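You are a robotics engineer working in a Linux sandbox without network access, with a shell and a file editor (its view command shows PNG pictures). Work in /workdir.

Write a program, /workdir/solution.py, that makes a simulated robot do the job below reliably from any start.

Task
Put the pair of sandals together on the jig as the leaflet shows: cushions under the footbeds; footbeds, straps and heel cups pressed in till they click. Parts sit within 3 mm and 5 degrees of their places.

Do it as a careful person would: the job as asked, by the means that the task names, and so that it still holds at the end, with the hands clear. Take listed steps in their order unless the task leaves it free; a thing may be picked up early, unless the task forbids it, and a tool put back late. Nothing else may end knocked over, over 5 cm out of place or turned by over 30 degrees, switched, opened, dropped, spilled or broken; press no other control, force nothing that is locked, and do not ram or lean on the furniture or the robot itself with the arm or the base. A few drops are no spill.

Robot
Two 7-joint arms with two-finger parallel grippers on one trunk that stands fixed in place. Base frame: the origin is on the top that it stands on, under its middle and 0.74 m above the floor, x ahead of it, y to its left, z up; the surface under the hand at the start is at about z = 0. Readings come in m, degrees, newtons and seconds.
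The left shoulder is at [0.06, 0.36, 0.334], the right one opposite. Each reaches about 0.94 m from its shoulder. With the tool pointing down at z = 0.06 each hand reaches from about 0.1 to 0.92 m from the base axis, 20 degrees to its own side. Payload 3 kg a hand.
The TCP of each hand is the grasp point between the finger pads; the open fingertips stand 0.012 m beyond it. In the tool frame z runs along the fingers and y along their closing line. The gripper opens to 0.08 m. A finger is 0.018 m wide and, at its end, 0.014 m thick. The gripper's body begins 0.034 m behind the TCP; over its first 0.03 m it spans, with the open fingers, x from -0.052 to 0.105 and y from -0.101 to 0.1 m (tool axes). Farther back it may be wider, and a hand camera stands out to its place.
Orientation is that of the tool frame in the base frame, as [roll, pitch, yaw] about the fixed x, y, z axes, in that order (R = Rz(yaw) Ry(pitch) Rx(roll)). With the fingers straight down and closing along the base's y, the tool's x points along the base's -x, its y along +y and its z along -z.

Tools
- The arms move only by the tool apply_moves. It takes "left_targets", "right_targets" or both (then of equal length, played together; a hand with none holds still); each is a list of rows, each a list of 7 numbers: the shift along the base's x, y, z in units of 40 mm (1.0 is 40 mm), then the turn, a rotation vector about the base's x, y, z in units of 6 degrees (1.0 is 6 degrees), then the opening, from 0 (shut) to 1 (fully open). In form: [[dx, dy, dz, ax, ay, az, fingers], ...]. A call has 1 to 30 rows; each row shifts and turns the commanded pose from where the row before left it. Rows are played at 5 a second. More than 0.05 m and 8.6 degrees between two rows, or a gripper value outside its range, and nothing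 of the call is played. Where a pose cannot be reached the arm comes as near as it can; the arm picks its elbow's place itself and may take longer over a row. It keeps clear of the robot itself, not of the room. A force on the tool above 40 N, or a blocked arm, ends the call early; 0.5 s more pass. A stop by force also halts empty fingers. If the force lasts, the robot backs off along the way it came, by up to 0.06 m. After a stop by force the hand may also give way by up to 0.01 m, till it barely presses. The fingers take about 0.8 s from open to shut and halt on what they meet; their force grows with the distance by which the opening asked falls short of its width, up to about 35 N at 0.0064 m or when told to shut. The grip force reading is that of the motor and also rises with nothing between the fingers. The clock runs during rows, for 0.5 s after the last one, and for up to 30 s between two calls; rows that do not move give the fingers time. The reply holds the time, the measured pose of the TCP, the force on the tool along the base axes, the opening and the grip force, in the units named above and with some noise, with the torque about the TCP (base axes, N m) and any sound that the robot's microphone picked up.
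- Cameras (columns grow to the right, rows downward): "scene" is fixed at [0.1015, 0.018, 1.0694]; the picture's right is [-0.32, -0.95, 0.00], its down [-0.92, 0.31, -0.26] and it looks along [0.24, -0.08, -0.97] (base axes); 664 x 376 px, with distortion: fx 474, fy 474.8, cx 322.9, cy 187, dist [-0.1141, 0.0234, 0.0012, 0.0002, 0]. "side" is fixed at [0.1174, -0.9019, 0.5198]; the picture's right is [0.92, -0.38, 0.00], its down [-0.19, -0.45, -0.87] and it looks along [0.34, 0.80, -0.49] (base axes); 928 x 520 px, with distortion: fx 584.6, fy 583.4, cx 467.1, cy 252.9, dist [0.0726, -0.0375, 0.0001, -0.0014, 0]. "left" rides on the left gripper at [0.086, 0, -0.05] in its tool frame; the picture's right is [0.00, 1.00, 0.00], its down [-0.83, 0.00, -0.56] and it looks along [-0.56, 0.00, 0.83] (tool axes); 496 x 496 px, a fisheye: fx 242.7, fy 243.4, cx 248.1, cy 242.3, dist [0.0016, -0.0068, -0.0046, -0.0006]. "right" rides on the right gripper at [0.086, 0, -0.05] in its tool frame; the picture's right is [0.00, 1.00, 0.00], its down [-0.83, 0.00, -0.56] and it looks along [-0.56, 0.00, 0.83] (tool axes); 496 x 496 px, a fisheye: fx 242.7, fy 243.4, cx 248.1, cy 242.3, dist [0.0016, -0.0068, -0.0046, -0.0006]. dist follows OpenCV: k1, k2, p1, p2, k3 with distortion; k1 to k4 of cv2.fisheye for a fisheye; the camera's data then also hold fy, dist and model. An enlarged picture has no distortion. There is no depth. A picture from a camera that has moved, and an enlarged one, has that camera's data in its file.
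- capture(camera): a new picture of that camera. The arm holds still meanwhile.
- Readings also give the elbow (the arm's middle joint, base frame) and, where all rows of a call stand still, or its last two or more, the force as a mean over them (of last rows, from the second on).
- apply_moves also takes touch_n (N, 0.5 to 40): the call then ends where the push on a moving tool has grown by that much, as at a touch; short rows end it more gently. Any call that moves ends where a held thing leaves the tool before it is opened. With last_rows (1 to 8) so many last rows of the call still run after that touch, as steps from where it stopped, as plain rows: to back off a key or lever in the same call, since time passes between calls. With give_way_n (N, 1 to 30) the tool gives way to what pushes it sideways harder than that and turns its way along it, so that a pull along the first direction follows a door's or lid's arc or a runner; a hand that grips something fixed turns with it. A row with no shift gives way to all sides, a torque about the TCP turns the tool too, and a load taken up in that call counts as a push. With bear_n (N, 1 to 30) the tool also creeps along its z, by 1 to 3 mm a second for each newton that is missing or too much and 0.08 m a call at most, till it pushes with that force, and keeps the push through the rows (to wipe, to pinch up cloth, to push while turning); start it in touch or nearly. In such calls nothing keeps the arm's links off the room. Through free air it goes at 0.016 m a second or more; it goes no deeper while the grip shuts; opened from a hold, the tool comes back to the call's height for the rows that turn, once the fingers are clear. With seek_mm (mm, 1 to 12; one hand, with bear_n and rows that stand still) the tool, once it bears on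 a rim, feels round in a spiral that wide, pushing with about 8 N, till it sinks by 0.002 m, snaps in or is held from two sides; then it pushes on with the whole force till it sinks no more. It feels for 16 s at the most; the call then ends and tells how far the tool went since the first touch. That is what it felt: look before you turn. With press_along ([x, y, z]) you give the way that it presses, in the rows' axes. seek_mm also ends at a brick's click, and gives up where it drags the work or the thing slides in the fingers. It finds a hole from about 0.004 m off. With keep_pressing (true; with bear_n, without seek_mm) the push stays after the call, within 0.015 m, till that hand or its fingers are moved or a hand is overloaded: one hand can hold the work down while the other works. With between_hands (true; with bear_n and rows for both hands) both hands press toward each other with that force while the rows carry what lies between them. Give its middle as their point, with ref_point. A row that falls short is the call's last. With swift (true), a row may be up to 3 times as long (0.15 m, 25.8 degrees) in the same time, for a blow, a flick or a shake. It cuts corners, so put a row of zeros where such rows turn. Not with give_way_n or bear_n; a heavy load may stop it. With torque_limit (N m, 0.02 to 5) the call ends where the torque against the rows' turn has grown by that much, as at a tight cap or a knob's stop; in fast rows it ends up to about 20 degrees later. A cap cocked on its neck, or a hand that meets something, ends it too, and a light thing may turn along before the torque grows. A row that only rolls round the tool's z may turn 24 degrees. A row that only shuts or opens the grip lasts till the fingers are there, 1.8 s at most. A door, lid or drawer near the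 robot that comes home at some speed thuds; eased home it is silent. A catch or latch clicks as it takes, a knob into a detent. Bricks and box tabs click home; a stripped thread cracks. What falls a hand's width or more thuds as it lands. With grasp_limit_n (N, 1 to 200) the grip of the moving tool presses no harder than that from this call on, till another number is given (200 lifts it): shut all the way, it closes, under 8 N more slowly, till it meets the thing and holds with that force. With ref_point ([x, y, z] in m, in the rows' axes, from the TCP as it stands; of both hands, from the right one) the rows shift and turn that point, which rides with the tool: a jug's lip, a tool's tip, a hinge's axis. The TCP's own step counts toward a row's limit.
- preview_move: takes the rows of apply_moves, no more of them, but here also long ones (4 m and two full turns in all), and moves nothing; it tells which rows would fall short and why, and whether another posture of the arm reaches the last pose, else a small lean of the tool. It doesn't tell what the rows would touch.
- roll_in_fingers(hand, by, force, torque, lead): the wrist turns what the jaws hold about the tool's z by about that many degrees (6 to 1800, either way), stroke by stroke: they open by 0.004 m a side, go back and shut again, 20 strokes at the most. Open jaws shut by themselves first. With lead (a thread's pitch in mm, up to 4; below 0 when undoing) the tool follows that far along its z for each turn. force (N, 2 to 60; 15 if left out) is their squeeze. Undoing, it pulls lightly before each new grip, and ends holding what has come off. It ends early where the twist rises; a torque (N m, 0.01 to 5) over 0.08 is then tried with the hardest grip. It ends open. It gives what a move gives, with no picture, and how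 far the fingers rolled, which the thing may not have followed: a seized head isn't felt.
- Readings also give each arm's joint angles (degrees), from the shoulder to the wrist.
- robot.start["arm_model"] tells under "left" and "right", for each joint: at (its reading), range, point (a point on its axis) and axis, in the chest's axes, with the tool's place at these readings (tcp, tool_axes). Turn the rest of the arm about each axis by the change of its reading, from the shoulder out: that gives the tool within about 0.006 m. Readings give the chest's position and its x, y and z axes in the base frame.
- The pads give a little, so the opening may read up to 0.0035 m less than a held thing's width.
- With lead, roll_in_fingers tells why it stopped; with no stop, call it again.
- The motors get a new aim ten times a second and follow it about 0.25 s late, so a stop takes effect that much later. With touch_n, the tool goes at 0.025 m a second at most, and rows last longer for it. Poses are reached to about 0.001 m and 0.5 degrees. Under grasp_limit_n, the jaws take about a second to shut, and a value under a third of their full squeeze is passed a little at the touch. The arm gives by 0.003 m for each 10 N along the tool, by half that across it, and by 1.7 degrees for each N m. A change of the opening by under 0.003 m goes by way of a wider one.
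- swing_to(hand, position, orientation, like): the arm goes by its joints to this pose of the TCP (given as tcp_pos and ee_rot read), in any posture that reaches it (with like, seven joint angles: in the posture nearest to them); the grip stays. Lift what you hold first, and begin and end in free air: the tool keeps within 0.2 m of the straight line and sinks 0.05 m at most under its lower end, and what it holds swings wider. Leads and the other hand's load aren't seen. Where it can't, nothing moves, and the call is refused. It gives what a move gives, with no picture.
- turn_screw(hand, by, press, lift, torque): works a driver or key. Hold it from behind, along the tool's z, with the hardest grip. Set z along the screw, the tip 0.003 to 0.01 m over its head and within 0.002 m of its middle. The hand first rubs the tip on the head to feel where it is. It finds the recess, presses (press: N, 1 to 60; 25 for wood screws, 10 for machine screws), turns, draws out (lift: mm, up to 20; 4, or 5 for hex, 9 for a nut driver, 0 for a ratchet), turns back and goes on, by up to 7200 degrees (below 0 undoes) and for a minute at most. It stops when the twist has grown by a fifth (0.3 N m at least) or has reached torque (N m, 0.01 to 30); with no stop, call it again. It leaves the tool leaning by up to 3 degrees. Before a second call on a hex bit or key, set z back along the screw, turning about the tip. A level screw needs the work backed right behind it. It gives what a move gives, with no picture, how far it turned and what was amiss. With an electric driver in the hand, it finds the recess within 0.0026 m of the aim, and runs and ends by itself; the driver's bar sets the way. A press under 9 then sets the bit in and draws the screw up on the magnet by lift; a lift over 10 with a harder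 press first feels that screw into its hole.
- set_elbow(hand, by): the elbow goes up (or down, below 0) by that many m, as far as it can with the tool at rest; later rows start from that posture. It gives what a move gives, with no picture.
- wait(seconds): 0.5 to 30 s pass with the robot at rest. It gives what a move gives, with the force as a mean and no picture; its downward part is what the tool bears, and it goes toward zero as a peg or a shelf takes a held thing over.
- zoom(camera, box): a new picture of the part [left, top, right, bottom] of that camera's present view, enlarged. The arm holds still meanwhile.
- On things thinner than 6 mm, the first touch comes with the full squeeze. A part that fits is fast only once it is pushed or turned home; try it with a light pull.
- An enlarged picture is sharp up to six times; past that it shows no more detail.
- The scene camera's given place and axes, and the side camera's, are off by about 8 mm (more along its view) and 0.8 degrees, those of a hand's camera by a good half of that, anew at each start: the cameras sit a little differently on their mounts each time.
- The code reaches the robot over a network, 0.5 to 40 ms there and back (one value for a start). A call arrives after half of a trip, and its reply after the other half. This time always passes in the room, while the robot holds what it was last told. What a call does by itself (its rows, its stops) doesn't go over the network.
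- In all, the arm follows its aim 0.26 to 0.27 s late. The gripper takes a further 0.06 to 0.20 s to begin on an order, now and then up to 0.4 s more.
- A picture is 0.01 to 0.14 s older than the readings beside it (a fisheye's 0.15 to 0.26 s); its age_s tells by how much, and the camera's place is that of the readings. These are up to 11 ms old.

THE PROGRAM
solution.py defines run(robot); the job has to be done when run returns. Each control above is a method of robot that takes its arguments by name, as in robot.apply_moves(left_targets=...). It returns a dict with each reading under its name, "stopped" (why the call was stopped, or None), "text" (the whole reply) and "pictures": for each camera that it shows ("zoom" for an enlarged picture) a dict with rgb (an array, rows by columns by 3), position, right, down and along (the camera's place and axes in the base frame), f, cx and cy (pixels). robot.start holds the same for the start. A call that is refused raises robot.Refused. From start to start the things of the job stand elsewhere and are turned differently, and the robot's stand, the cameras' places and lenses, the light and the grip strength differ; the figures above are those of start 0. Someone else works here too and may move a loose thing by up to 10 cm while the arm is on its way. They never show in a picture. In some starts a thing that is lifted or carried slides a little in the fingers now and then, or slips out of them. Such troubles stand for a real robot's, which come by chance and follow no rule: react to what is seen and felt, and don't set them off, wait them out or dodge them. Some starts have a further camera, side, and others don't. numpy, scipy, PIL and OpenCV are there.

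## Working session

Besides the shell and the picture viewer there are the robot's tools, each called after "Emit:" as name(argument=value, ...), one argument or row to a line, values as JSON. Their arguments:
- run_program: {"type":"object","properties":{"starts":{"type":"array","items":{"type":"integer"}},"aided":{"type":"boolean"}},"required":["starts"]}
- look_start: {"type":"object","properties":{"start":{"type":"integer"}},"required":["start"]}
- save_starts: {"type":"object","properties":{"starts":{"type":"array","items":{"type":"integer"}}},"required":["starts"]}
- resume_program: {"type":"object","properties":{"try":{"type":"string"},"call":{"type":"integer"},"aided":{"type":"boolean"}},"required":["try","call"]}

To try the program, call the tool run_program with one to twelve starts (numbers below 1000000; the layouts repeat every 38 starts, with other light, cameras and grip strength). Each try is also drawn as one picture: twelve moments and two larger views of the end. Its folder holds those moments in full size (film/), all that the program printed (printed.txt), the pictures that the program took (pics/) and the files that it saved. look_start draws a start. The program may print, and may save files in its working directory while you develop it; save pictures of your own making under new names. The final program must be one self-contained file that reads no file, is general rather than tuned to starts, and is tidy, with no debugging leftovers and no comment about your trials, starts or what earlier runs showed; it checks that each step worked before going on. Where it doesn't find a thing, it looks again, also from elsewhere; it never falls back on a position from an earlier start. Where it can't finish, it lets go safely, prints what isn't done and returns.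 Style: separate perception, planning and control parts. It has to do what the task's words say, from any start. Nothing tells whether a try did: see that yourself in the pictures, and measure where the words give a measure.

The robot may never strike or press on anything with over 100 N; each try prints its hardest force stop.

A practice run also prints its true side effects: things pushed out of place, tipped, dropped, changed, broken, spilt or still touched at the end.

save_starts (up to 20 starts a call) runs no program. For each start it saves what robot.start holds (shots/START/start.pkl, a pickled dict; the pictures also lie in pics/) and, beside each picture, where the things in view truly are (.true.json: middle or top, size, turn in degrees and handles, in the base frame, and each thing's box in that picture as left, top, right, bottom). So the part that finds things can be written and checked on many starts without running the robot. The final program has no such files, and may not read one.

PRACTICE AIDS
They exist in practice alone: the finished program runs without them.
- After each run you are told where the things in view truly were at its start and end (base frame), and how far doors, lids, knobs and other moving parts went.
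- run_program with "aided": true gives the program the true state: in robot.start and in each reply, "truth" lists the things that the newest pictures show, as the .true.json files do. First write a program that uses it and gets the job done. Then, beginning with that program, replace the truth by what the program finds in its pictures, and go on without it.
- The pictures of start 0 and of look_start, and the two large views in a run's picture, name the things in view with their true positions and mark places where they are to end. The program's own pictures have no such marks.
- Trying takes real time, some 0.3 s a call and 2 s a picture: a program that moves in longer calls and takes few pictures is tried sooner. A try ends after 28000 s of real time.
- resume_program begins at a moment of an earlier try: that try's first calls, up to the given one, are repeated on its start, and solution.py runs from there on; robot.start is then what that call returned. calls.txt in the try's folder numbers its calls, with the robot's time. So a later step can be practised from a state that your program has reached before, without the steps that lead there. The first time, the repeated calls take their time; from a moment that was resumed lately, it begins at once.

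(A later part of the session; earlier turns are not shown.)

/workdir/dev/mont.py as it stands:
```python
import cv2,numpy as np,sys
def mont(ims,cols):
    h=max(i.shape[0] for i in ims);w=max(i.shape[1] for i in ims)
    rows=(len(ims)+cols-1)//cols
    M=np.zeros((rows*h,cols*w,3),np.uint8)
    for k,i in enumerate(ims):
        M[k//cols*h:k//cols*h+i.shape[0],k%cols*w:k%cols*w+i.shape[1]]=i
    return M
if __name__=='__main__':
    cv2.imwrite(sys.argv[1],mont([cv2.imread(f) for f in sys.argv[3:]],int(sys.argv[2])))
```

View /workdir/pics/m1.png

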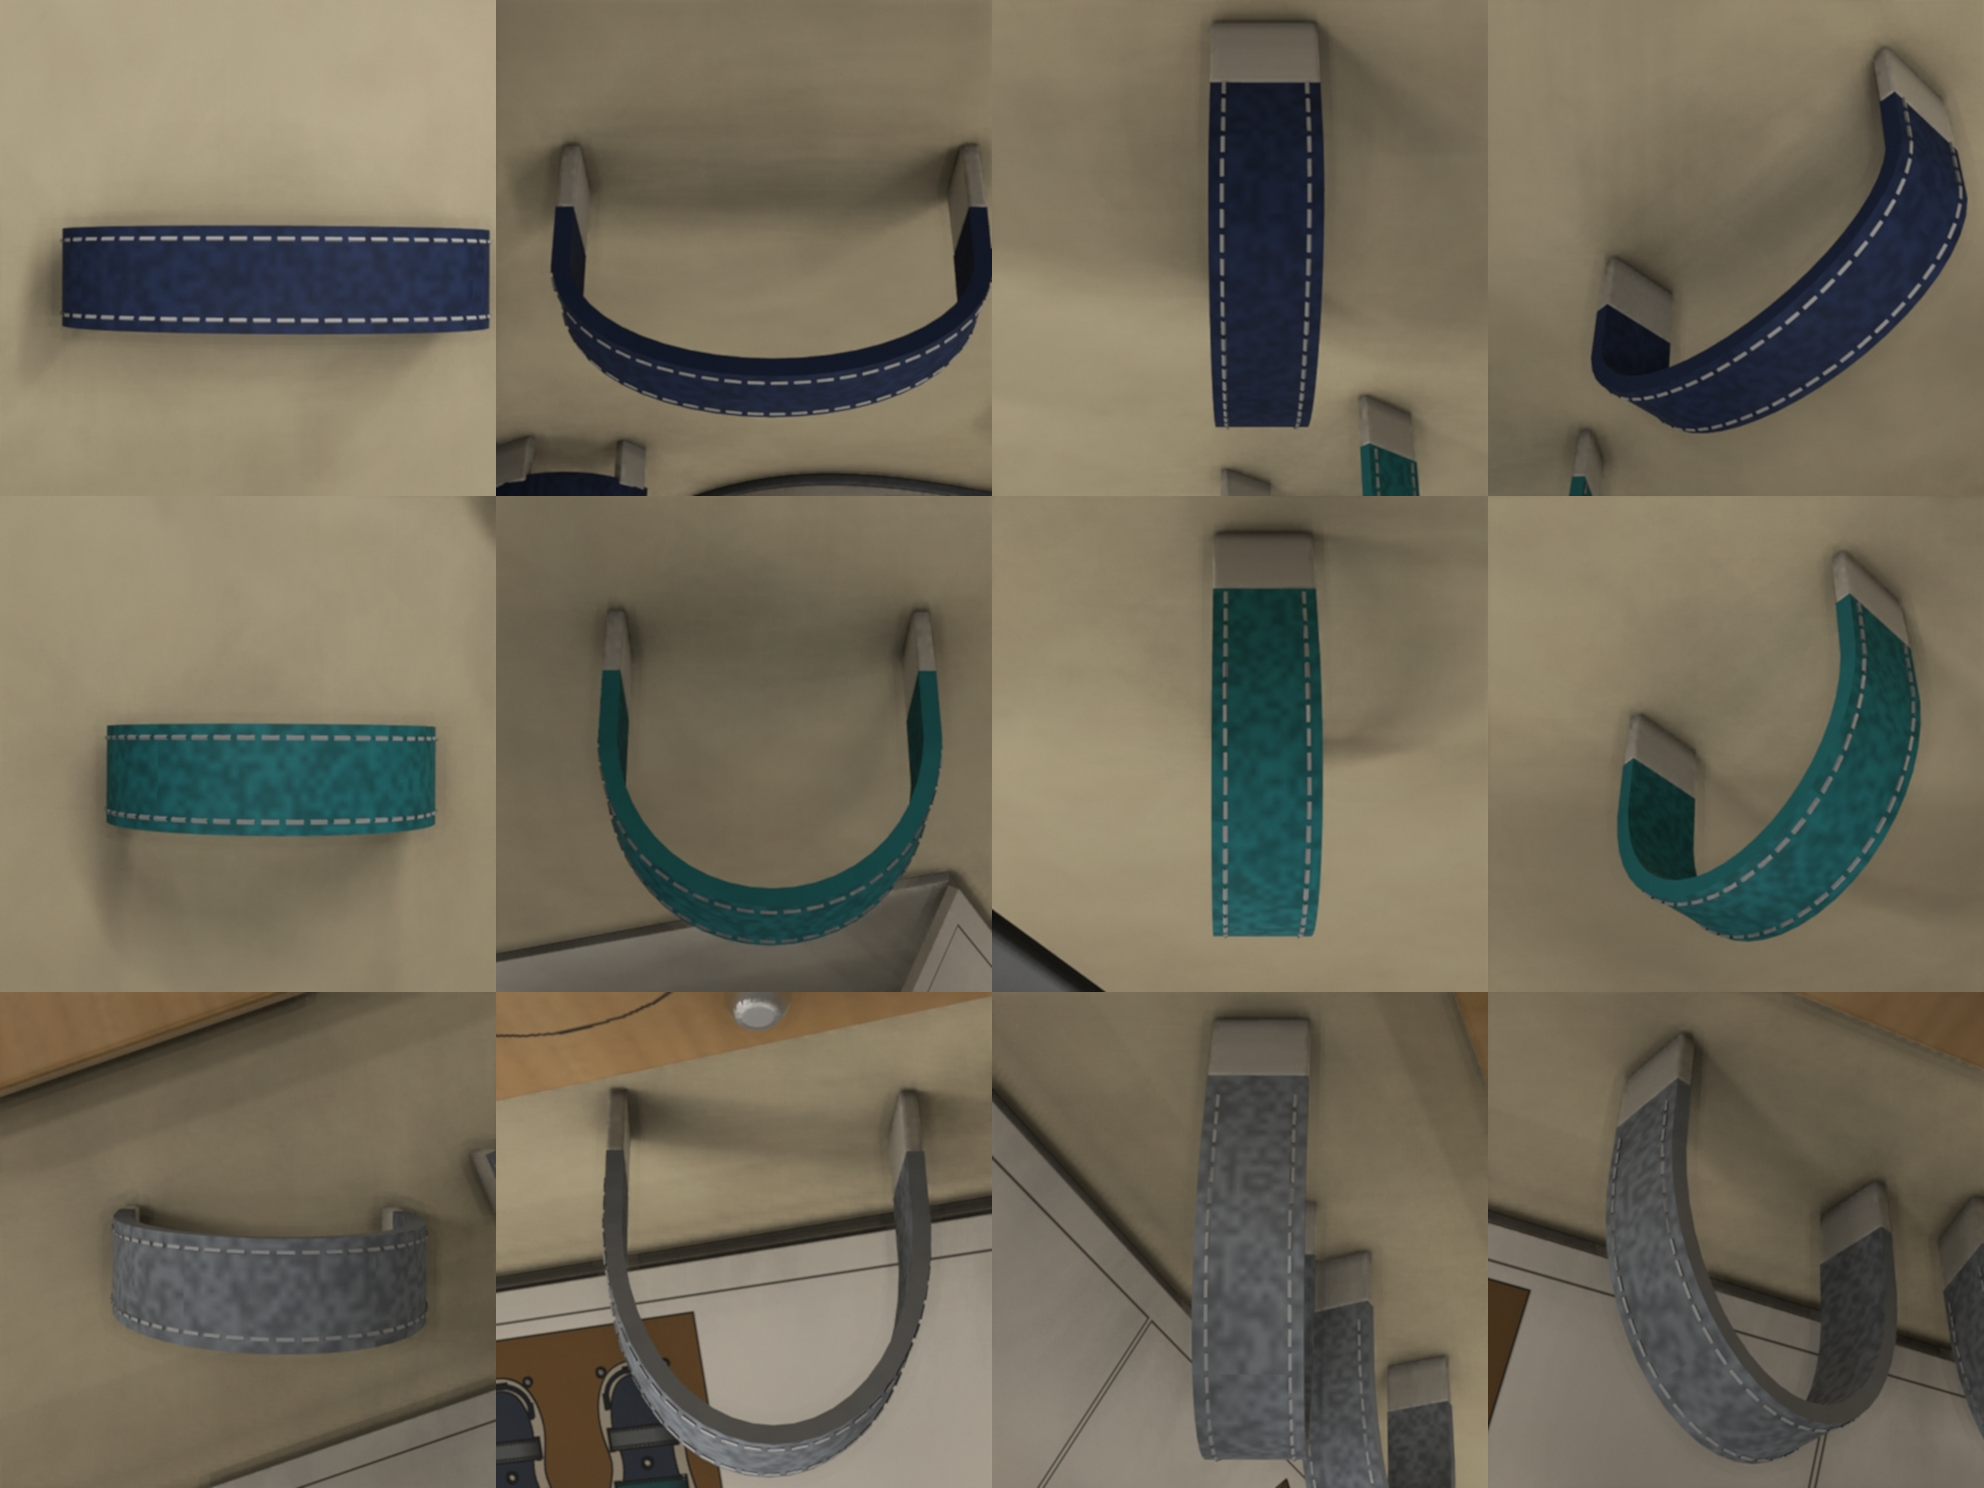

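View /workdir/pics/m2.png

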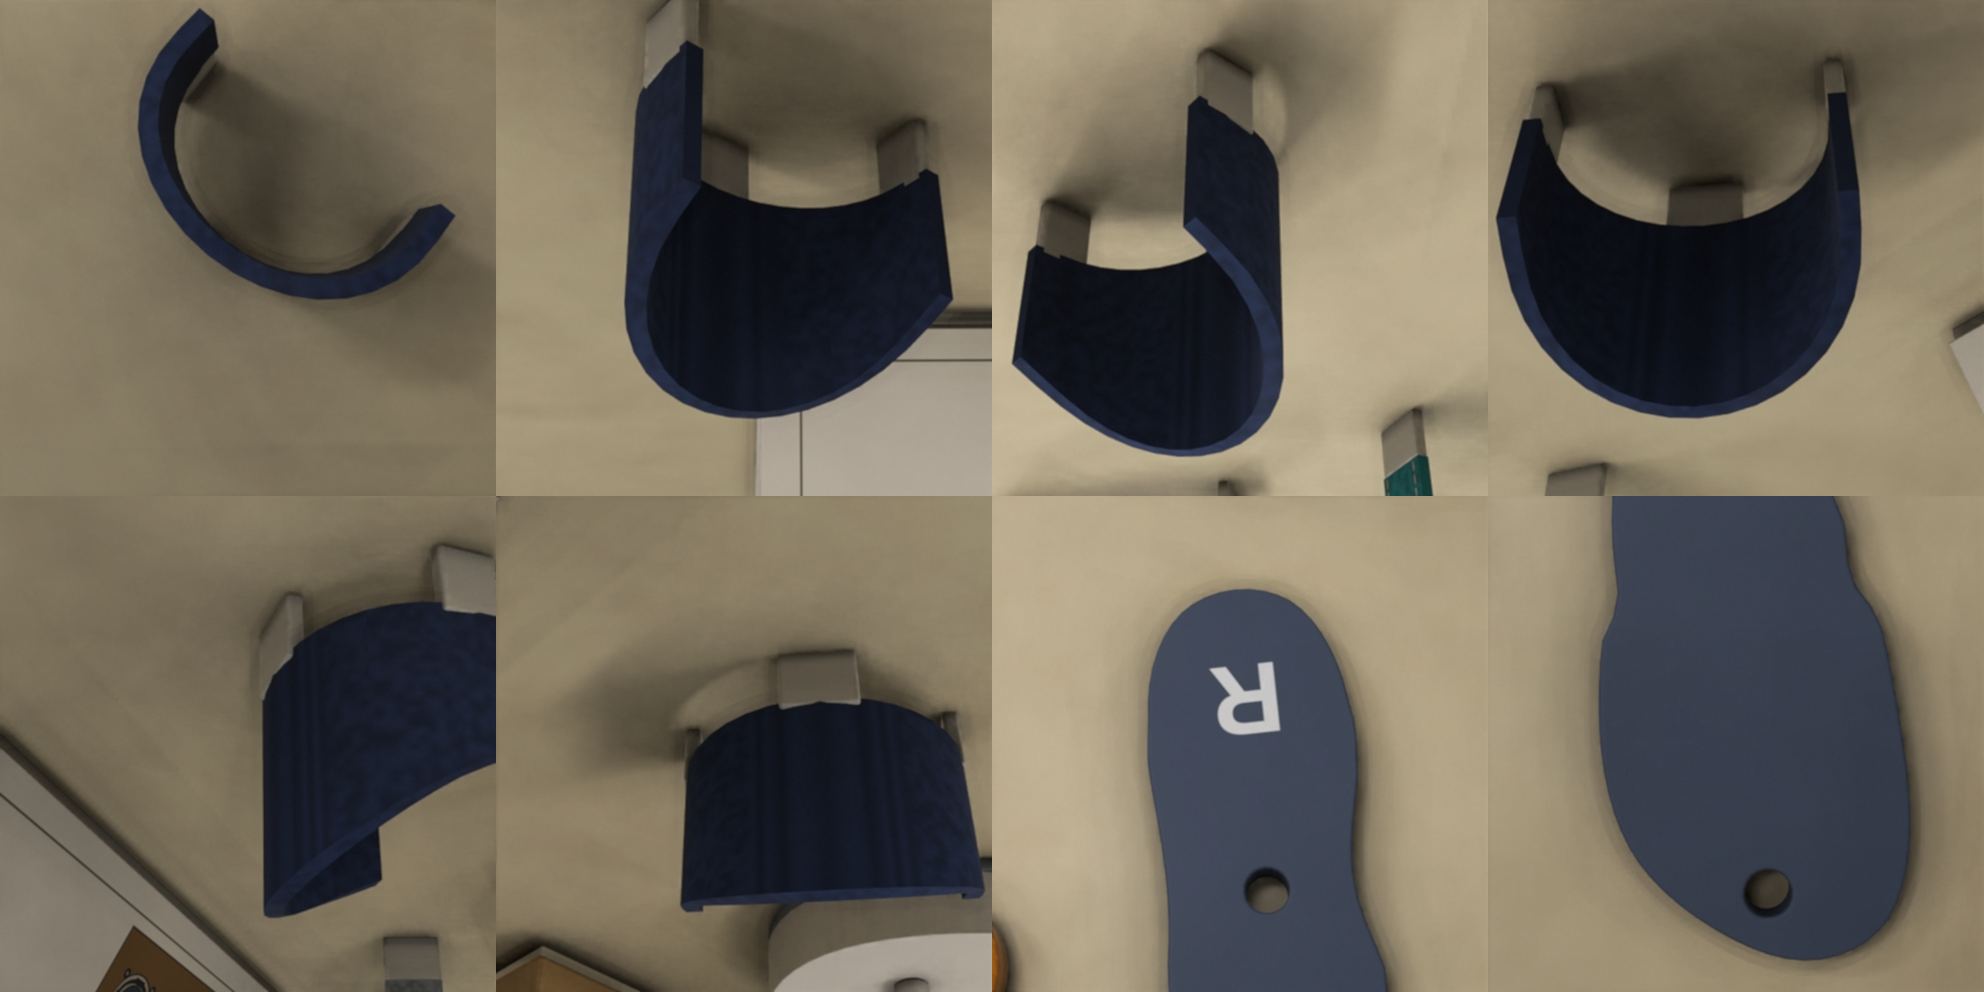

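```bash
cd /workdir; cat > dev/geo.py <<'E'
import pickle,cv2,sys,numpy as np; sys.path.insert(0,'/workdir/dev')
from mont import mont
from scipy.spatial.transform import Rotation as Rot
from scipy.optimize import least_squares
from scipy.ndimage import map_coordinates
np.set_printoptions(precision=3,suppress=True,linewidth=200)
def cam(pic,cal):
    R=np.c_[pic['right'],pic['down'],pic['along']]; u,_,v=np.linalg.svd(R); R=u@v
    return pic['position']+R@cal[:3], R@Rot.from_rotvec(cal[3:6]).as_matrix()
def proj(pic,cal,P):
    p,R=cam(pic,cal); q=(P-p)@R; k=1+(cal[6] if len(cal)>6 else 0); o=cal[7:9] if len(cal)>7 else np.zeros(2)
    return np.stack([pic['f']*k*q[...,0]/q[...,2]+pic['cx']+o[0],pic['f']*k*q[...,1]/q[...,2]+pic['cy']+o[1]],-1)
def ortho(pic,cal,o,ax,ay,nx,ny):
    X,Y=np.meshgrid(np.arange(nx),np.arange(ny)); P=np.array(o)+X[...,None]*np.array(ax)+Y[...,None]*np.array(ay)
    uv=proj(pic,cal,P).astype(np.float32); return cv2.remap(pic['rgb'],uv[...,0],uv[...,1],cv2.INTER_CUBIC)
E
python3 - <<'E'
import sys; sys.path.insert(0,'dev')
from geo import *
L=pickle.load(open('runs/005_start0/log.pkl','rb'))
ims=[]
for k in (0,4,10):
    a=[ortho(L[i]['pic'],np.zeros(6),[0.215,-0.218,0.02],[0.000125,0,0],[0,-0.000125,0],1760,800) for i in(k,k+1)]
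    ims.append(np.concatenate([a[0][:,:880],a[1][:,880:]],1)[...,::-1])
cv2.imwrite('pics/m1.png',mont(ims[:2],1))
E
```

```text
(no output)
```

View /workdir/pics/m1.png

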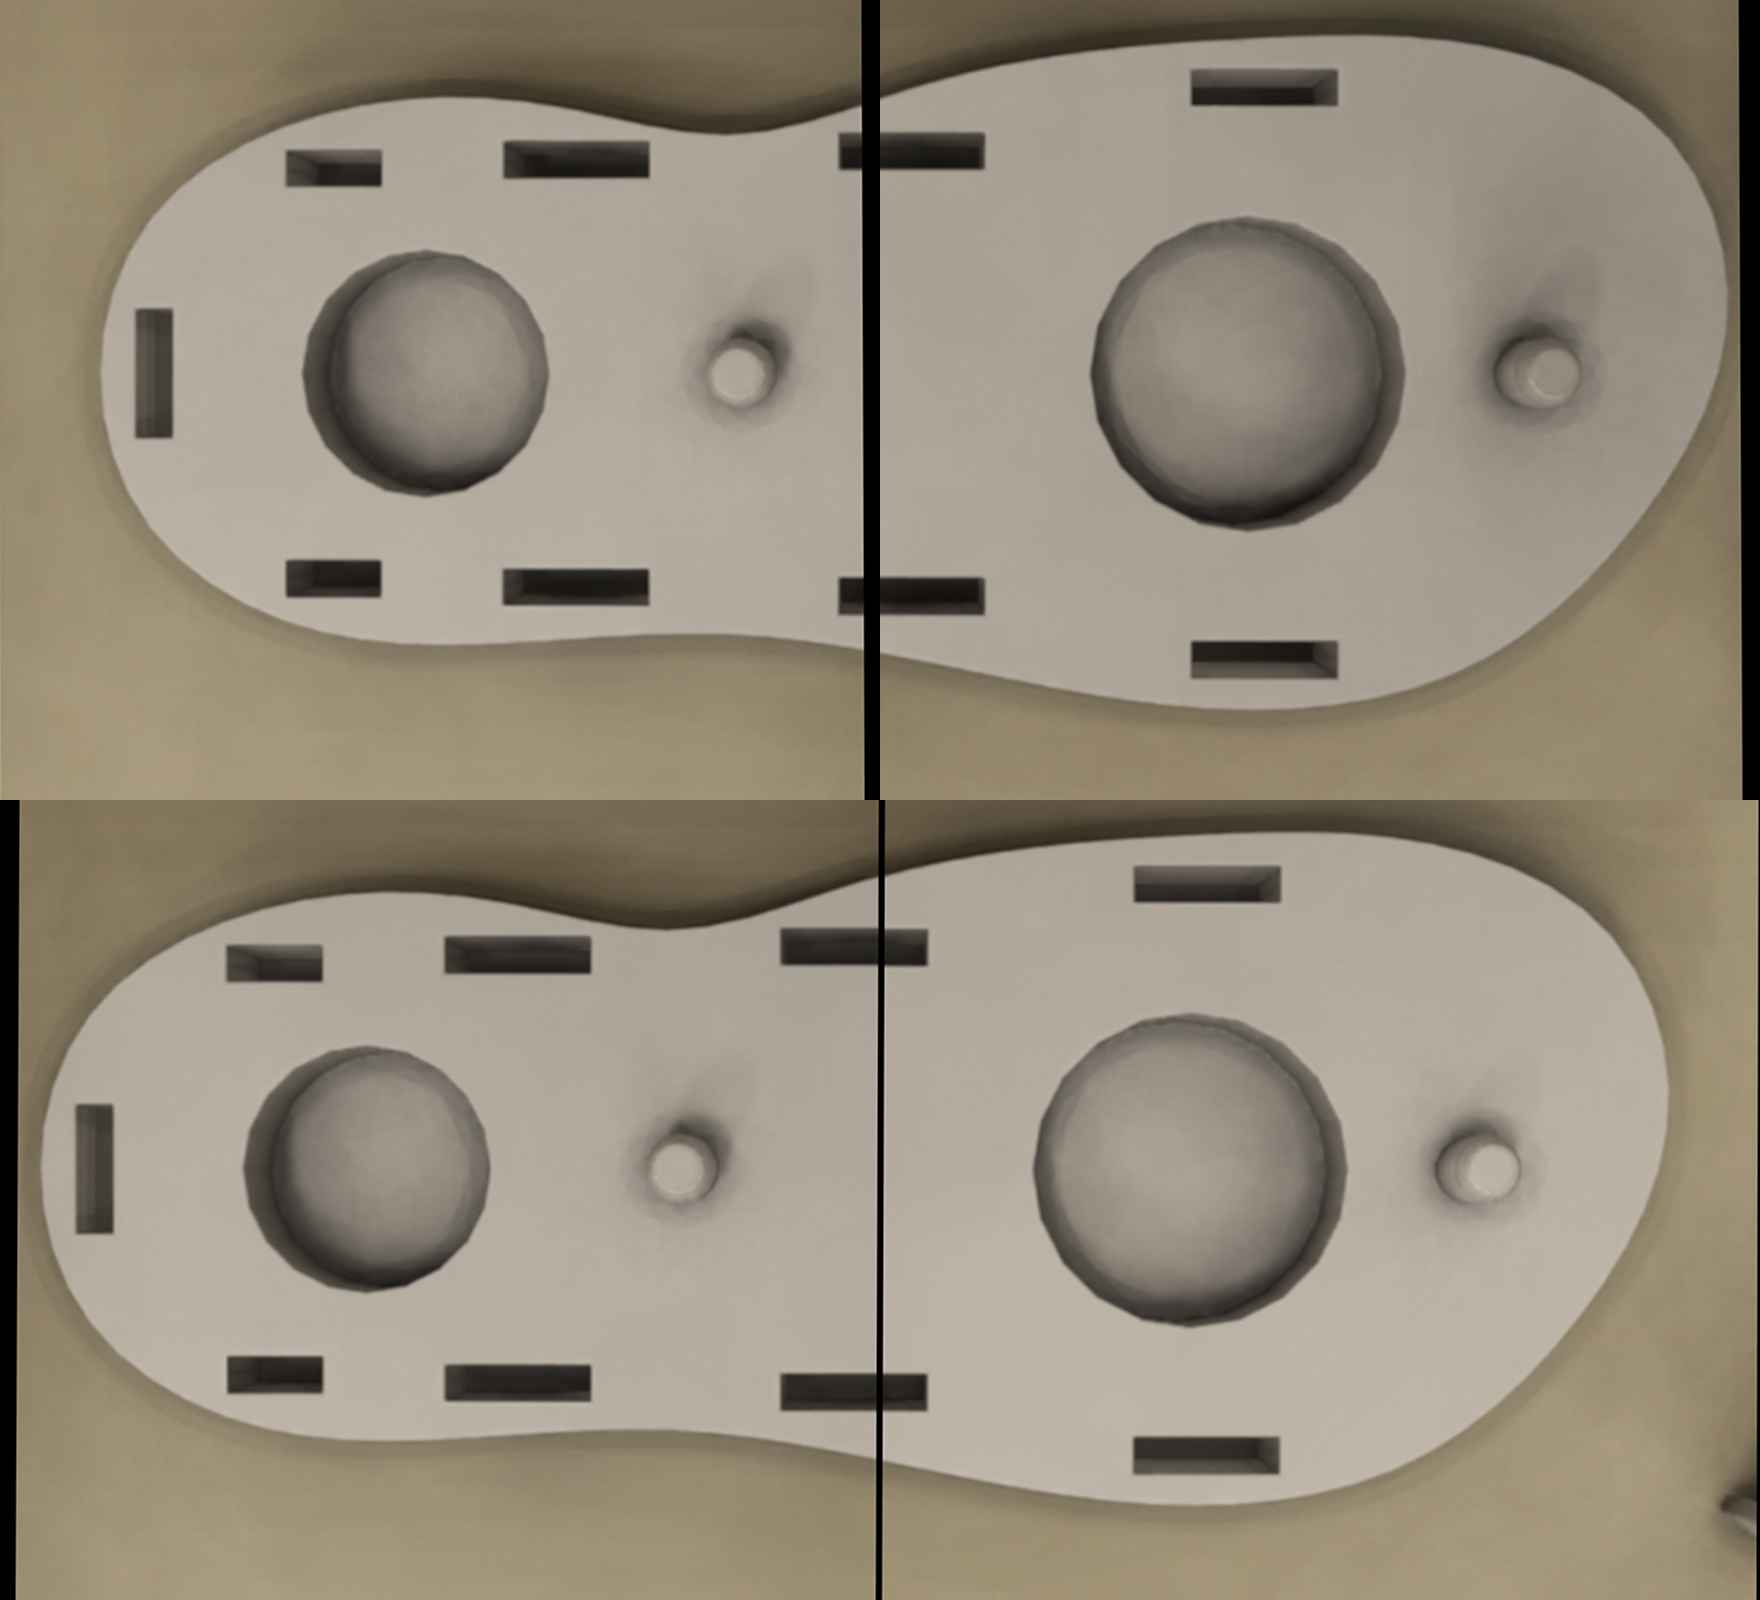

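```bash
cd /workdir; cat > dev/ba.py <<'E'
import sys; sys.path.insert(0,'dev')
from geo import *
L=[l for l in pickle.load(open('runs/005_start0/log.pkl','rb')) if l['tag']=='sole']
S0=np.array([[-90.7,0,4.4,15.4]]+[[x,s*y,l,4.4] for x,y,l in[(-69.2,24.5,11.4),(-40.3,25.5,17.4),(-.3,26.5,17.4),(41.7,34,17.4)] for s in(1,-1)])*1e-3
C0=np.array([[-58.2,0,14.7],[39.8,0,18.7]])*1e-3
def pts(S,C):
    P=[];N=[]
    for x,y,a,b in S:
        for t in np.linspace(-.3,.3,5):
            P+=[[x+a/2,y+t*b],[x-a/2,y+t*b],[x+t*a,y+b/2],[x+t*a,y-b/2]];N+=[[1,0],[-1,0],[0,1],[0,-1]]
    for x,y,r in C:
        for a in np.arange(31)*2*np.pi/31: P.append([x+r*np.cos(a),y+r*np.sin(a)]);N.append([np.cos(a),np.sin(a)])
    return np.c_[P,np.zeros(len(P))],np.c_[N,np.zeros(len(P))]
def world(P,pose): return P@Rot.from_euler('z',pose[3]).as_matrix().T+pose[:3]
pose=np.array([.325,-.269,.02,0]);cal=np.zeros(9)
# coarse: blobs
obs=[]
for l in L:
    g=l['pic']['rgb'].astype(float).mean(2);P,N=pts(S0,C0);best=None
    for dz in(0,.005,.01):
      for dx in np.arange(-.014,.0141,.001):
        for dy in np.arange(-.014,.0141,.001):
            W=world(P,pose+[dx,dy,dz,0]);a=proj(l['pic'],cal,W+N*.001);b=proj(l['pic'],cal,W-N*.001)
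            ok=(a>2).all(1)&(a<493).all(1)&(b>2).all(1)&(b<493).all(1)
            s=(g[a[ok,1].astype(int),a[ok,0].astype(int)]-g[b[ok,1].astype(int),b[ok,0].astype(int)]).sum()
            if best is None or s>best[0]:best=(s,ok,(a+b)/2)
    obs.append(best)
r=least_squares(lambda x:np.concatenate([(proj(l['pic'],x[:6],world(P,x[6:]))-o[2])[o[1]].ravel() for l,o in zip(L,obs)]),np.r_[cal[:6],pose],x_scale=.001,loss='soft_l1',f_scale=3)
cal[:6]=r.x[:6];pose=r.x[6:];print(r.x*1000,np.std(r.fun))
S,C=S0.copy(),C0.copy()
for it,(rng,intr) in enumerate([(7,0),(4,0),(3,0),(3,1),(3,0)]):
    P,N=pts(S,C);obs=[]
    for l in L:
        g=(l['pic']['rgb'].astype(float).mean(2)/255)
        uv=proj(l['pic'],cal,world(P,pose));T=np.c_[-N[:,1],N[:,0],N[:,2]]
        t=proj(l['pic'],cal,world(P+T*1e-4,pose))-uv;n=np.c_[t[:,1],-t[:,0]];n/=np.linalg.norm(n,axis=1)[:,None]
        n*=np.sign(((proj(l['pic'],cal,world(P+N*1e-4,pose))-uv)*n).sum(1))[:,None]
        s=np.arange(-rng,rng+.01,.1);q=uv[:,None]+s[None,:,None]*n[:,None]
        f=lambda q:map_coordinates(g,[q[...,1],q[...,0]],order=3)
        d=f(q+n[:,None])-f(q-n[:,None]);k=d.argmax(1);ok=(uv>10).all(1)&(uv<486).all(1)&(d.max(1)>.03)&(k>0)&(k<len(s)-1)
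        obs.append((ok,uv+s[k][:,None]*n,n))
    def res(x,split=False):
        c=x[:9].copy(); c[6:]*=intr
        S_=x[13:49].reshape(9,4);P,_=pts(S_,x[49:].reshape(2,3));W=world(P,x[9:13])
        o=[((proj(l['pic'],c,W)-m)*n).sum(1)[ok] for l,(ok,m,n) in zip(L,obs)]
        if split:return o
        return np.concatenate(o+[[1e6*S_[:,1].mean(),1e6*S_[5:7,0].mean(),1e7*(S_[:,1]*S_[:,0]).mean()],x[6:9]*1e-3])
    r=least_squares(res,np.r_[cal,pose,S.ravel(),C.ravel()],x_scale=np.r_[[.001]*7,1,1,[.001]*46],loss='soft_l1',f_scale=.5)
    cal=r.x[:9].copy();cal[6:]*=intr;pose=r.x[9:13];S=r.x[13:49].reshape(9,4);C=r.x[49:].reshape(2,3)
    print('cal',cal[:3]*1e3,np.degrees(cal[3:6]),cal[6:],'pose',pose*1e3,'rms',np.array([np.std(o) for o in res(r.x,True)]))
print(S*1e3,C*1e3)
pickle.dump((cal,pose),open('dev/cal0.pkl','wb'))
for l in L:
    p,R=cam(l['pic'],np.zeros(6));print(l['R'].T@(p-l['tcp'])*1e3,Rot.from_matrix(l['R'].T@R).as_euler('xyz',degrees=True),l['pic']['f'])
p,R=cam(l['pic'],cal);print('true',l['R'].T@(p-l['tcp'])*1e3,Rot.from_matrix(l['R'].T@R).as_euler('xyz',degrees=True))
E
time python3 dev/ba.py
```

```text
[  -3.257   -2.63     9.559    6.522    0.712   -0.222  325.281 -268.03    20.168    0.307] 1.109150581090469
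cal [-3.681 -2.25   8.867] [0.411 0.15  0.098] [-0. -0.  0.] pose [ 325.095 -267.971   20.284   -1.651] rms [0.267 0.251 0.331 0.388 0.748 0.354 0.883 0.232 0.767 0.66  0.273 0.668 0.294 0.247 0.353 0.686]
cal [-3.685 -2.249  8.864] [0.411 0.15  0.094] [-0. -0.  0.] pose [ 325.097 -267.97    20.285   -1.588] rms [0.261 0.246 0.331 0.398 0.751 0.365 0.882 0.228 0.781 0.661 0.273 0.66  0.297 0.235 0.349 0.681]
cal [-3.686 -2.248  8.862] [0.412 0.15  0.094] [0. 0. 0.] pose [ 325.096 -267.971   20.285   -1.616] rms [0.264 0.248 0.334 0.397 0.748 0.366 0.882 0.231 0.782 0.661 0.273 0.662 0.296 0.229 0.35  0.679]
cal [-3.632 -2.692  8.944] [0.415 0.148 0.093] [-0.008  0.314 -2.016] pose [ 325.089 -267.972   20.296   -1.595] rms [0.269 0.243 0.317 0.337 0.734 0.343 0.728 0.283 0.744 0.626 0.265 0.662 0.304 0.248 0.468 0.594]
cal [-3.683 -2.249  8.856] [0.411 0.15  0.098] [-0. -0.  0.] pose [ 325.095 -267.97    20.287   -1.676] rms [0.261 0.246 0.332 0.399 0.754 0.37  0.888 0.233 0.778 0.658 0.271 0.671 0.302 0.231 0.349 0.678]
[[-90.573  -0.005   4.495  15.448]
 [-69.056  24.525  11.488   4.428]
 [-69.04  -24.529  11.387   4.445]
 [-40.036  25.534  17.478   4.422]
 [-40.075 -25.502  17.466   4.36 ]
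 [  0.01   26.542  17.447   4.394]
 [ -0.01  -26.528  17.465   4.453]
 [ 42.034  34.057  17.476   4.374]
 [ 42.008 -34.093  17.472   4.49 ]] [[-58.06   -0.003  14.642]
 [ 40.023  -0.042  18.614]]
[ 86.697   0.228 -50.565] [-34.263  -0.032  90.107] 914.1
[ 86.697   0.228 -50.565] [-34.263  -0.032  90.107] 918.7
[ 86.      0.112 -50.6  ] [-34.13   -0.029  90.098] 921.4
[ 86.      0.112 -50.6  ] [-34.13   -0.029  90.098] 914.1
[ 86.415   0.399 -50.725] [-34.177  -0.041  90.064] 926.1
[ 86.415   0.399 -50.725] [-34.177  -0.041  90.064] 915.0
[ 85.912   0.15  -50.95 ] [-34.141   0.052  90.103] 1057.6
[ 85.912   0.15  -50.95 ] [-34.141   0.052  90.103] 758.8
[ 86.279  -0.472 -50.901] [-34.218   0.089  90.051] 915.9
[ 86.279  -0.472 -50.901] [-34.218   0.089  90.048] 924.2
[ 86.344  -0.589 -50.831] [-34.306   0.127  89.999] 920.5
[ 86.344  -0.589 -50.831] [-34.306   0.127  89.999] 921.4
[ 86.507   0.169 -50.843] [-34.232   0.001  90.081] 1612.5
[ 86.507   0.169 -50.843] [-34.232   0.001  90.081] 1771.6
[ 86.075   0.097 -50.728] [-34.32   -0.068  90.003] 966.1
[ 86.075   0.097 -50.728] [-34.32   -0.068  90.003] 1383.5
true [ 82.94   -3.596 -42.15 ] [-33.909   0.111  90.   ]
real	0m8.304s
user	0m11.048s
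sys	0m0.095s
```

```bash
cd /workdir; python3 - <<'E'
s=open('dev/ba.py').read()
for mode in ('pos','both'):
    t=s.replace("S0=np.array(","""for l in L:
    p=l['pic']; Rm=Rot.from_euler('xyz',[-34.22,0.01,90.06],degrees=True).as_matrix(); R=l['R']@Rm
    if MODE=='pos': p['position']=l['tcp']+np.c_[p['right'],p['down'],p['along']]@Rm.T@np.array([86.3,0,-50.8])*1e-3
    else: p['position']=l['tcp']+l['R']@np.array([86.3,0,-50.8])*1e-3; p['right'],p['down'],p['along']=R.T
S0=np.array(""",1).replace('MODE',repr(mode)).split('print(S*1e3')[0]
    exec(t)
E
```

```text
[  -3.674   -2.589   10.177    7.597    1.873   -5.098  325.523 -268.056   19.297    5.26 ] 1.3105039353238956
cal [-3.933 -2.475  9.431] [ 0.382  0.222 -0.228] [ 0. -0.  0.] pose [ 325.313 -267.926   19.745    3.801] rms [0.441 0.53  0.786 0.689 0.558 0.379 0.781 0.4   0.263 0.431 1.034 0.92  0.294 0.268 0.388 0.373]
cal [-3.933 -2.473  9.437] [ 0.382  0.222 -0.229] [ 0.  0. -0.] pose [ 325.312 -267.927   19.745    3.81 ] rms [0.445 0.538 0.788 0.691 0.569 0.369 0.774 0.404 0.264 0.429 1.044 0.926 0.299 0.255 0.394 0.361]
cal [-3.931 -2.473  9.427] [ 0.382  0.222 -0.229] [ 0.  0. -0.] pose [ 325.312 -267.927   19.744    3.808] rms [0.447 0.533 0.787 0.687 0.568 0.374 0.774 0.407 0.266 0.427 1.043 0.928 0.3   0.249 0.391 0.362]
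cal [-3.968 -2.664  9.564] [ 0.384  0.222 -0.239] [-0.01  -0.037 -0.779] pose [ 325.314 -267.928   19.79     4.02 ] rms [0.456 0.538 0.784 0.714 0.604 0.362 0.584 0.491 0.252 0.406 0.972 0.891 0.286 0.283 0.357 0.459]
cal [-3.932 -2.474  9.444] [ 0.382  0.222 -0.228] [ 0. -0.  0.] pose [ 325.311 -267.927   19.744    3.802] rms [0.445 0.533 0.79  0.695 0.564 0.375 0.78  0.4   0.263 0.437 1.045 0.92  0.295 0.245 0.395 0.362]Traceback (most recent call last):
  File "<stdin>", line 3, in <module>
AttributeError: 'numpy.ndarray' object has no attribute 'replace'
```

```bash
cd /workdir; python3 - <<'E'
import sys; sys.path.insert(0,'dev')
from geo import *
L=pickle.load(open('runs/005_start0/log.pkl','rb'));cal,pose=pickle.load(open('dev/cal0.pkl','rb'))
def mosaic(idx,o,ax,ay,nx,ny):
    a=[ortho(L[i]['pic'],cal,o,ax,ay,nx,ny).astype(np.float32) for i in idx]
    w=[cv2.distanceTransform((x.sum(2)>0).astype(np.uint8),cv2.DIST_L2,3)[...,None]**4 for x in a]
    return (sum(x*y for x,y in zip(a,w))/(sum(w)+1e-6)).astype(np.uint8)
# jig top height by photo-consistency
for z in np.arange(.017,.0235,.0005):
    ims=[mosaic(range(k,k+4),[0.25,0.0,z],[.0003,0,0],[0,-.0003,0],560,600).astype(np.float32).mean(2) for k in(24,28,32)]
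    hp=[np.clip(i-cv2.GaussianBlur(i,(0,0),4),-20,5)*cv2.erode((i>0).astype(np.uint8),np.ones((25,25))) for i in ims]
    print(round(z,4),[round(float((hp[a]*hp[b]).mean()),3) for a,b in((0,1),(1,2),(0,2))])
im=mosaic(range(20,24),[0.205,0.03,.0203],[.00015,0,0],[0,-.00015,0],1733,1600)
cv2.imwrite('pics/m1.png',im[...,::-1])
cv2.imwrite('pics/m2.png',mont([l['pic']['rgb'][...,::-1] for l in L[24:28]+L[36:40]],4))
E
```

```text
0.017 [-0.142, 0.092, -0.254]
0.0175 [-0.291, 0.09, -0.582]
0.018 [-0.528, 0.116, -0.987]
0.0185 [-0.894, 0.143, -1.375]
0.019 [-1.381, 0.063, -1.667]
0.0195 [-1.731, -0.435, -1.574]
0.02 [-1.582, -1.424, -0.378]
0.0205 [-0.082, -1.819, 2.671]
0.021 [3.522, 1.567, 5.932]
0.0215 [6.386, 6.265, 6.275]
0.022 [4.847, 0.598, 3.289]
0.0225 [1.265, -2.273, 0.203]
0.023 [-0.974, -1.247, -1.398]
```

View /workdir/pics/m1.png

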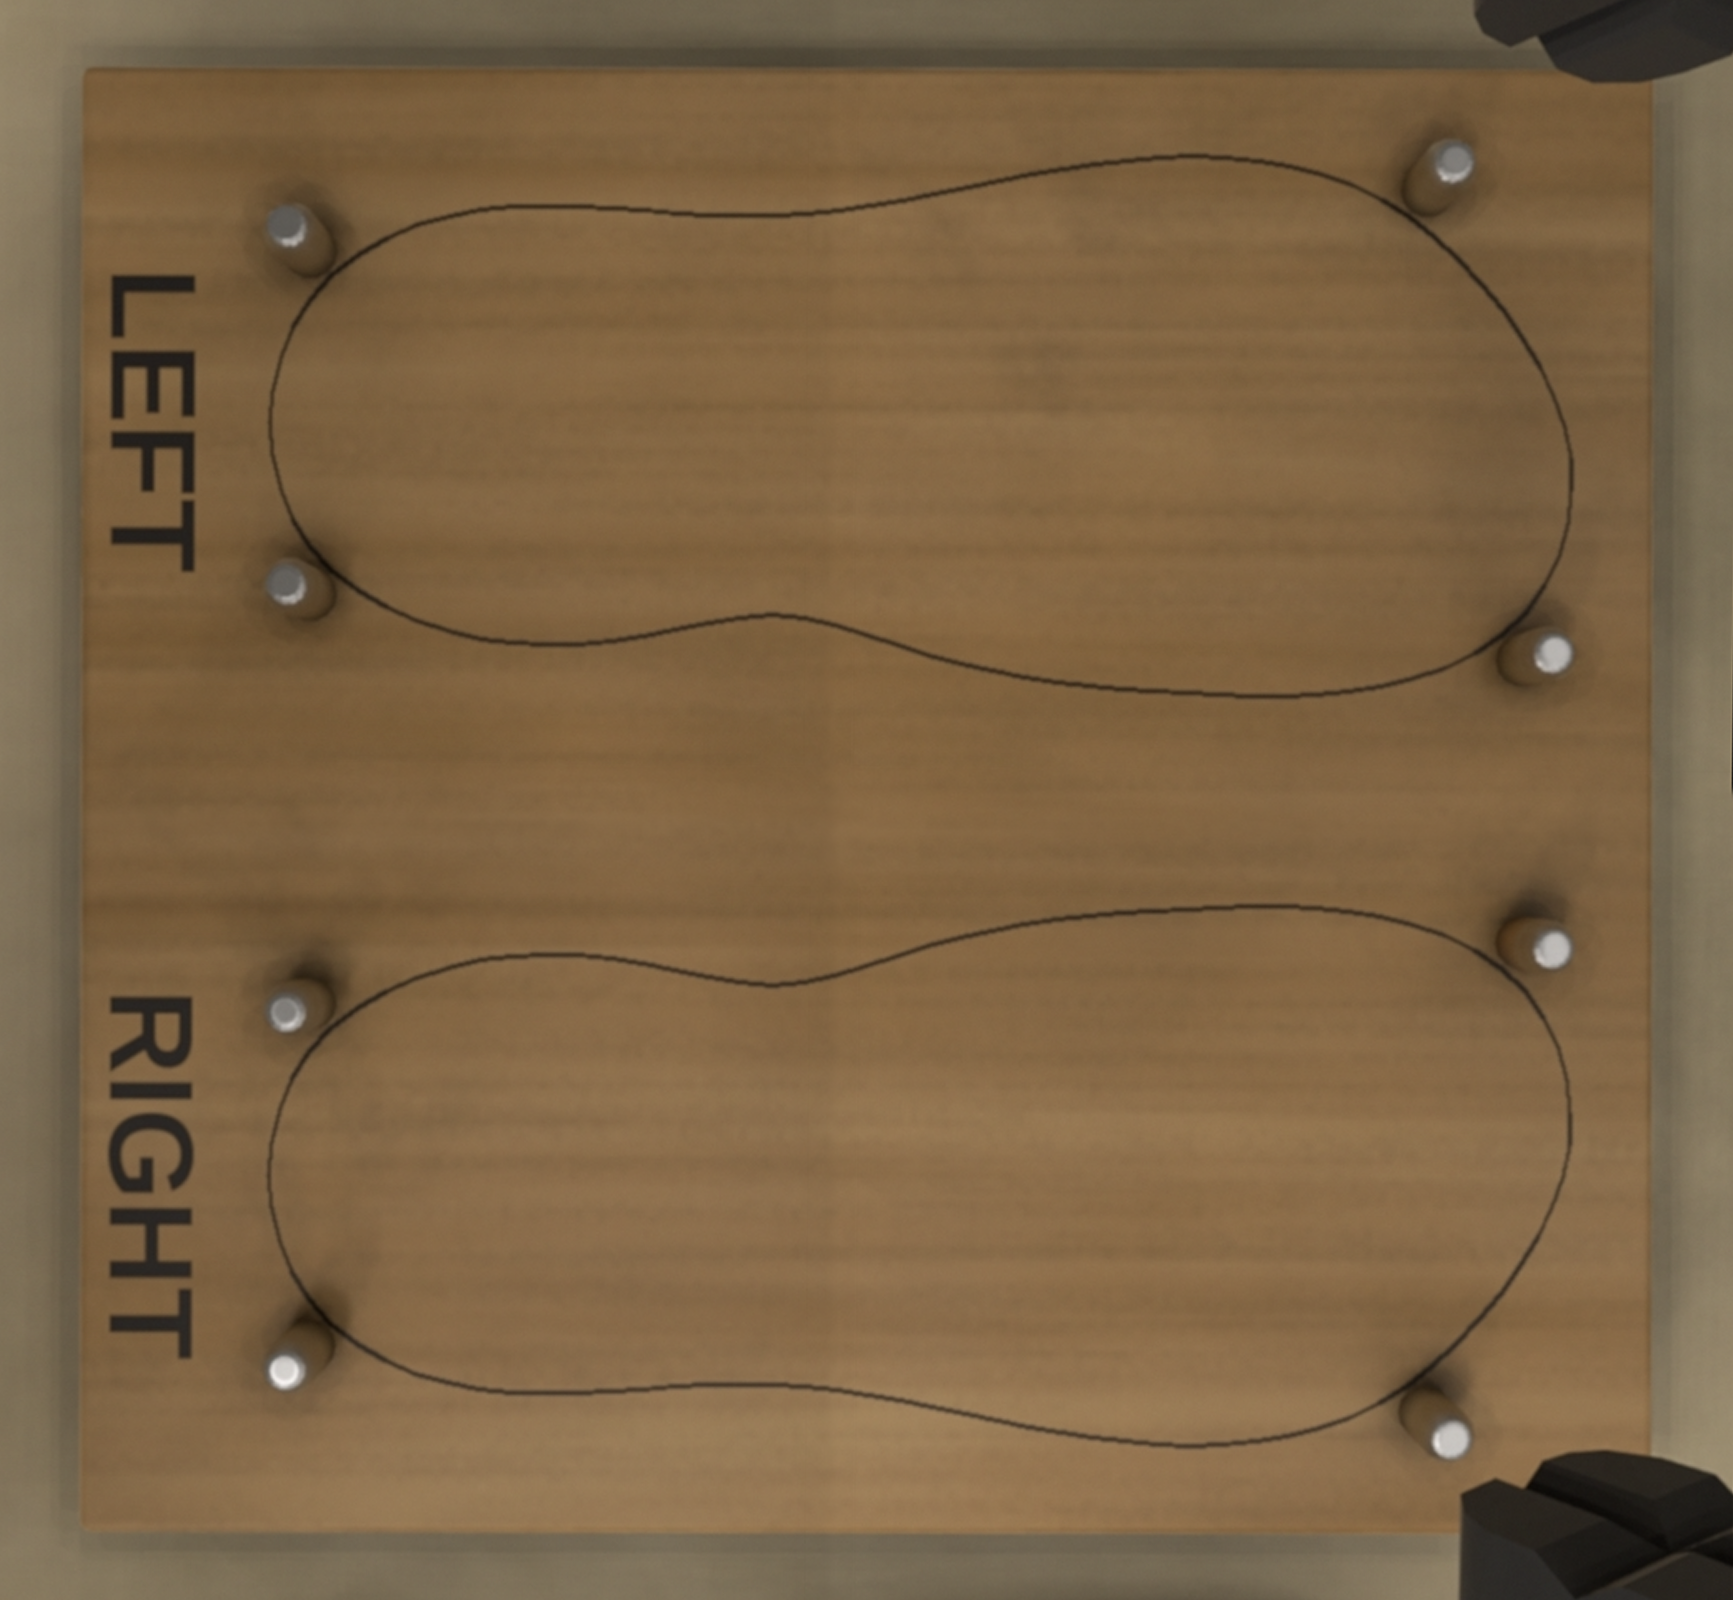

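```bash
cd /workdir; cat > dev/outl.py <<'E'
import sys; sys.path.insert(0,'dev')
from geo import *
from scipy.ndimage import gaussian_filter1d
L=pickle.load(open('runs/005_start0/log.pkl','rb'));cal,pose=pickle.load(open('dev/cal0.pkl','rb'))
def mosaic(idx,o,ax,ay,nx,ny):
    a=[ortho(L[i]['pic'],cal,o,ax,ay,nx,ny).astype(np.float32) for i in idx]
    w=[cv2.distanceTransform((x.sum(2)>0).astype(np.uint8),cv2.DIST_L2,3)[...,None].astype(float).clip(0,1e3)**4 for x in a]
    return (sum(x*y for x,y in zip(a,w))/(sum(w)+1e-6)).astype(np.float32)
def resample(c,n):
    c=np.r_[c,c[:1]];s=np.r_[0,np.cumsum(np.linalg.norm(np.diff(c,axis=0),axis=1))];t=np.arange(n)*s[-1]/n
    return np.c_[np.interp(t,s,c[:,0]),np.interp(t,s,c[:,1])]
def contours(m):
    cs=sorted(cv2.findContours(m.astype(np.uint8),cv2.RETR_LIST,cv2.CHAIN_APPROX_NONE)[0],key=len,reverse=True)
    return [gaussian_filter1d(c[:,0].astype(float),6,axis=0,mode='wrap') for c in cs]
def fin(c,n):
    if cv2.contourArea(c.astype(np.float32),True)<0:c=c[::-1]
    k=np.argmin(np.abs(c[:,1])+(c[:,0]>0)*100);return resample(np.roll(c,-k,0),n)
if __name__=='__main__':
    R=Rot.from_euler('z',pose[3]).as_matrix()
    im=mosaic([0,1,10,11],pose[:3]+R@[-.105,-.05,0],R[:,0]*1e-4,R[:,1]*1e-4,2100,1000)
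    c=contours(cv2.GaussianBlur(im[...,2]-0.80*im[...,0],(0,0),1.5)>4)[0]*.1+[-105,-50]
    print(c.min(0),c.max(0));sole=fin(c,56);print(np.round(sole,1).tolist())
    v=im.astype(np.uint8).copy();cv2.polylines(v,[((c+[105,50])*10).round().astype(np.int32)],True,(255,0,0))
    im=mosaic([16,17],[.167,-.434,.0083],[1e-4,0,0],[0,1e-4,0],2000,1000)
    cs=contours(cv2.GaussianBlur(im[...,2]-im[...,0],(0,0),1.5)>2)
    v2=im.astype(np.uint8).copy()
    H=[]
    for c in cs[:6]:
        cv2.polylines(v2,[c.round().astype(np.int32)],True,(255,0,0));r=np.linalg.norm(c-c.mean(0),axis=1);print(c.mean(0),r.mean(),r.std())
        if r.std()<2 and r.mean()>30:H.append(c.mean(0))
    H=sorted(H,key=lambda h:h[0]);d=H[1]-H[0];print('hole dist',np.linalg.norm(d));d/=np.linalg.norm(d)
    c=(cs[0]-H[0])@np.array([d,[-d[1],d[0]]]).T*.1+[-20,0];print(c.min(0),c.max(0));bed=fin(c,72);print(np.round(bed,1).tolist())
    cv2.polylines(v,[((c+[105,50])*10).round().astype(np.int32)],True,(0,0,255))
    for x in(-20,74):cv2.circle(v,((x+105)*10,500),40,(0,255,0))
    cv2.imwrite('pics/m1.png',cv2.resize(mont([v[...,::-1],v2[...,::-1]],1),None,fx=.7,fy=.7,interpolation=cv2.INTER_AREA))
    pickle.dump((sole,bed),open('dev/outl.pkl','wb'))
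E
python3 dev/outl.py
```

```text
[-96.887 -39.938] [97.078 40.149]
[[-96.9, 0.0], [-95.4, -9.8], [-90.8, -18.6], [-83.4, -25.3], [-74.5, -29.7], [-64.8, -31.9], [-54.8, -32.4], [-44.8, -32.0], [-34.9, -31.3], [-24.9, -31.1], [-15.0, -31.6], [-5.1, -32.9], [-8.7, -26.1], [-4.6, -19.4], [-4.6, -9.4], [-4.4, -5.3], [-4.3, -15.3], [-3.0, -24.4], [7.0, -24.5], [3.6, -28.8], [-4.2, -31.2], [4.0, -34.8], [13.8, -36.8], [23.6, -38.5], [33.5, -39.6], [43.5, -39.9], [53.4, -38.8], [63.0, -36.2], [71.8, -31.6], [79.5, -25.3], [86.2, -17.8], [91.7, -9.6], [95.7, -0.4], [97.1, 9.4], [95.2, 19.2], [90.1, 27.7], [82.4, 34.0], [73.1, 37.6], [63.3, 39.5], [53.4, 40.1], [43.4, 39.9], [33.4, 39.3], [23.5, 38.5], [13.6, 37.1], [3.9, 35.0], [-5.6, 32.0], [-15.2, 29.3], [-25.1, 28.6], [-35.0, 30.2], [-44.8, 32.1], [-54.7, 32.8], [-64.6, 32.1], [-74.3, 29.6], [-83.2, 25.2], [-90.7, 18.6], [-95.3, 9.8]]
[1005.361  504.843] 552.0172370304348 215.57809498683005
[368.094 434.578] 67.10718322546046 20.06677142573265
[1708.468  570.932] 43.25548893450845 2.0635073252719383
[797.784 473.556] 43.55288138509888 1.5986717901248888
[399.81  435.776] 31.533300196075395 4.556130239361587Traceback (most recent call last):
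  File "/workdir/dev/outl.py", line 31, in <module>
    H=sorted(H,key=lambda h:h[0]);d=H[1]-H[0];print('hole dist',np.linalg.norm(d));d/=np.linalg.norm(d)
                                    ~^^^
IndexError: list index out of range
```

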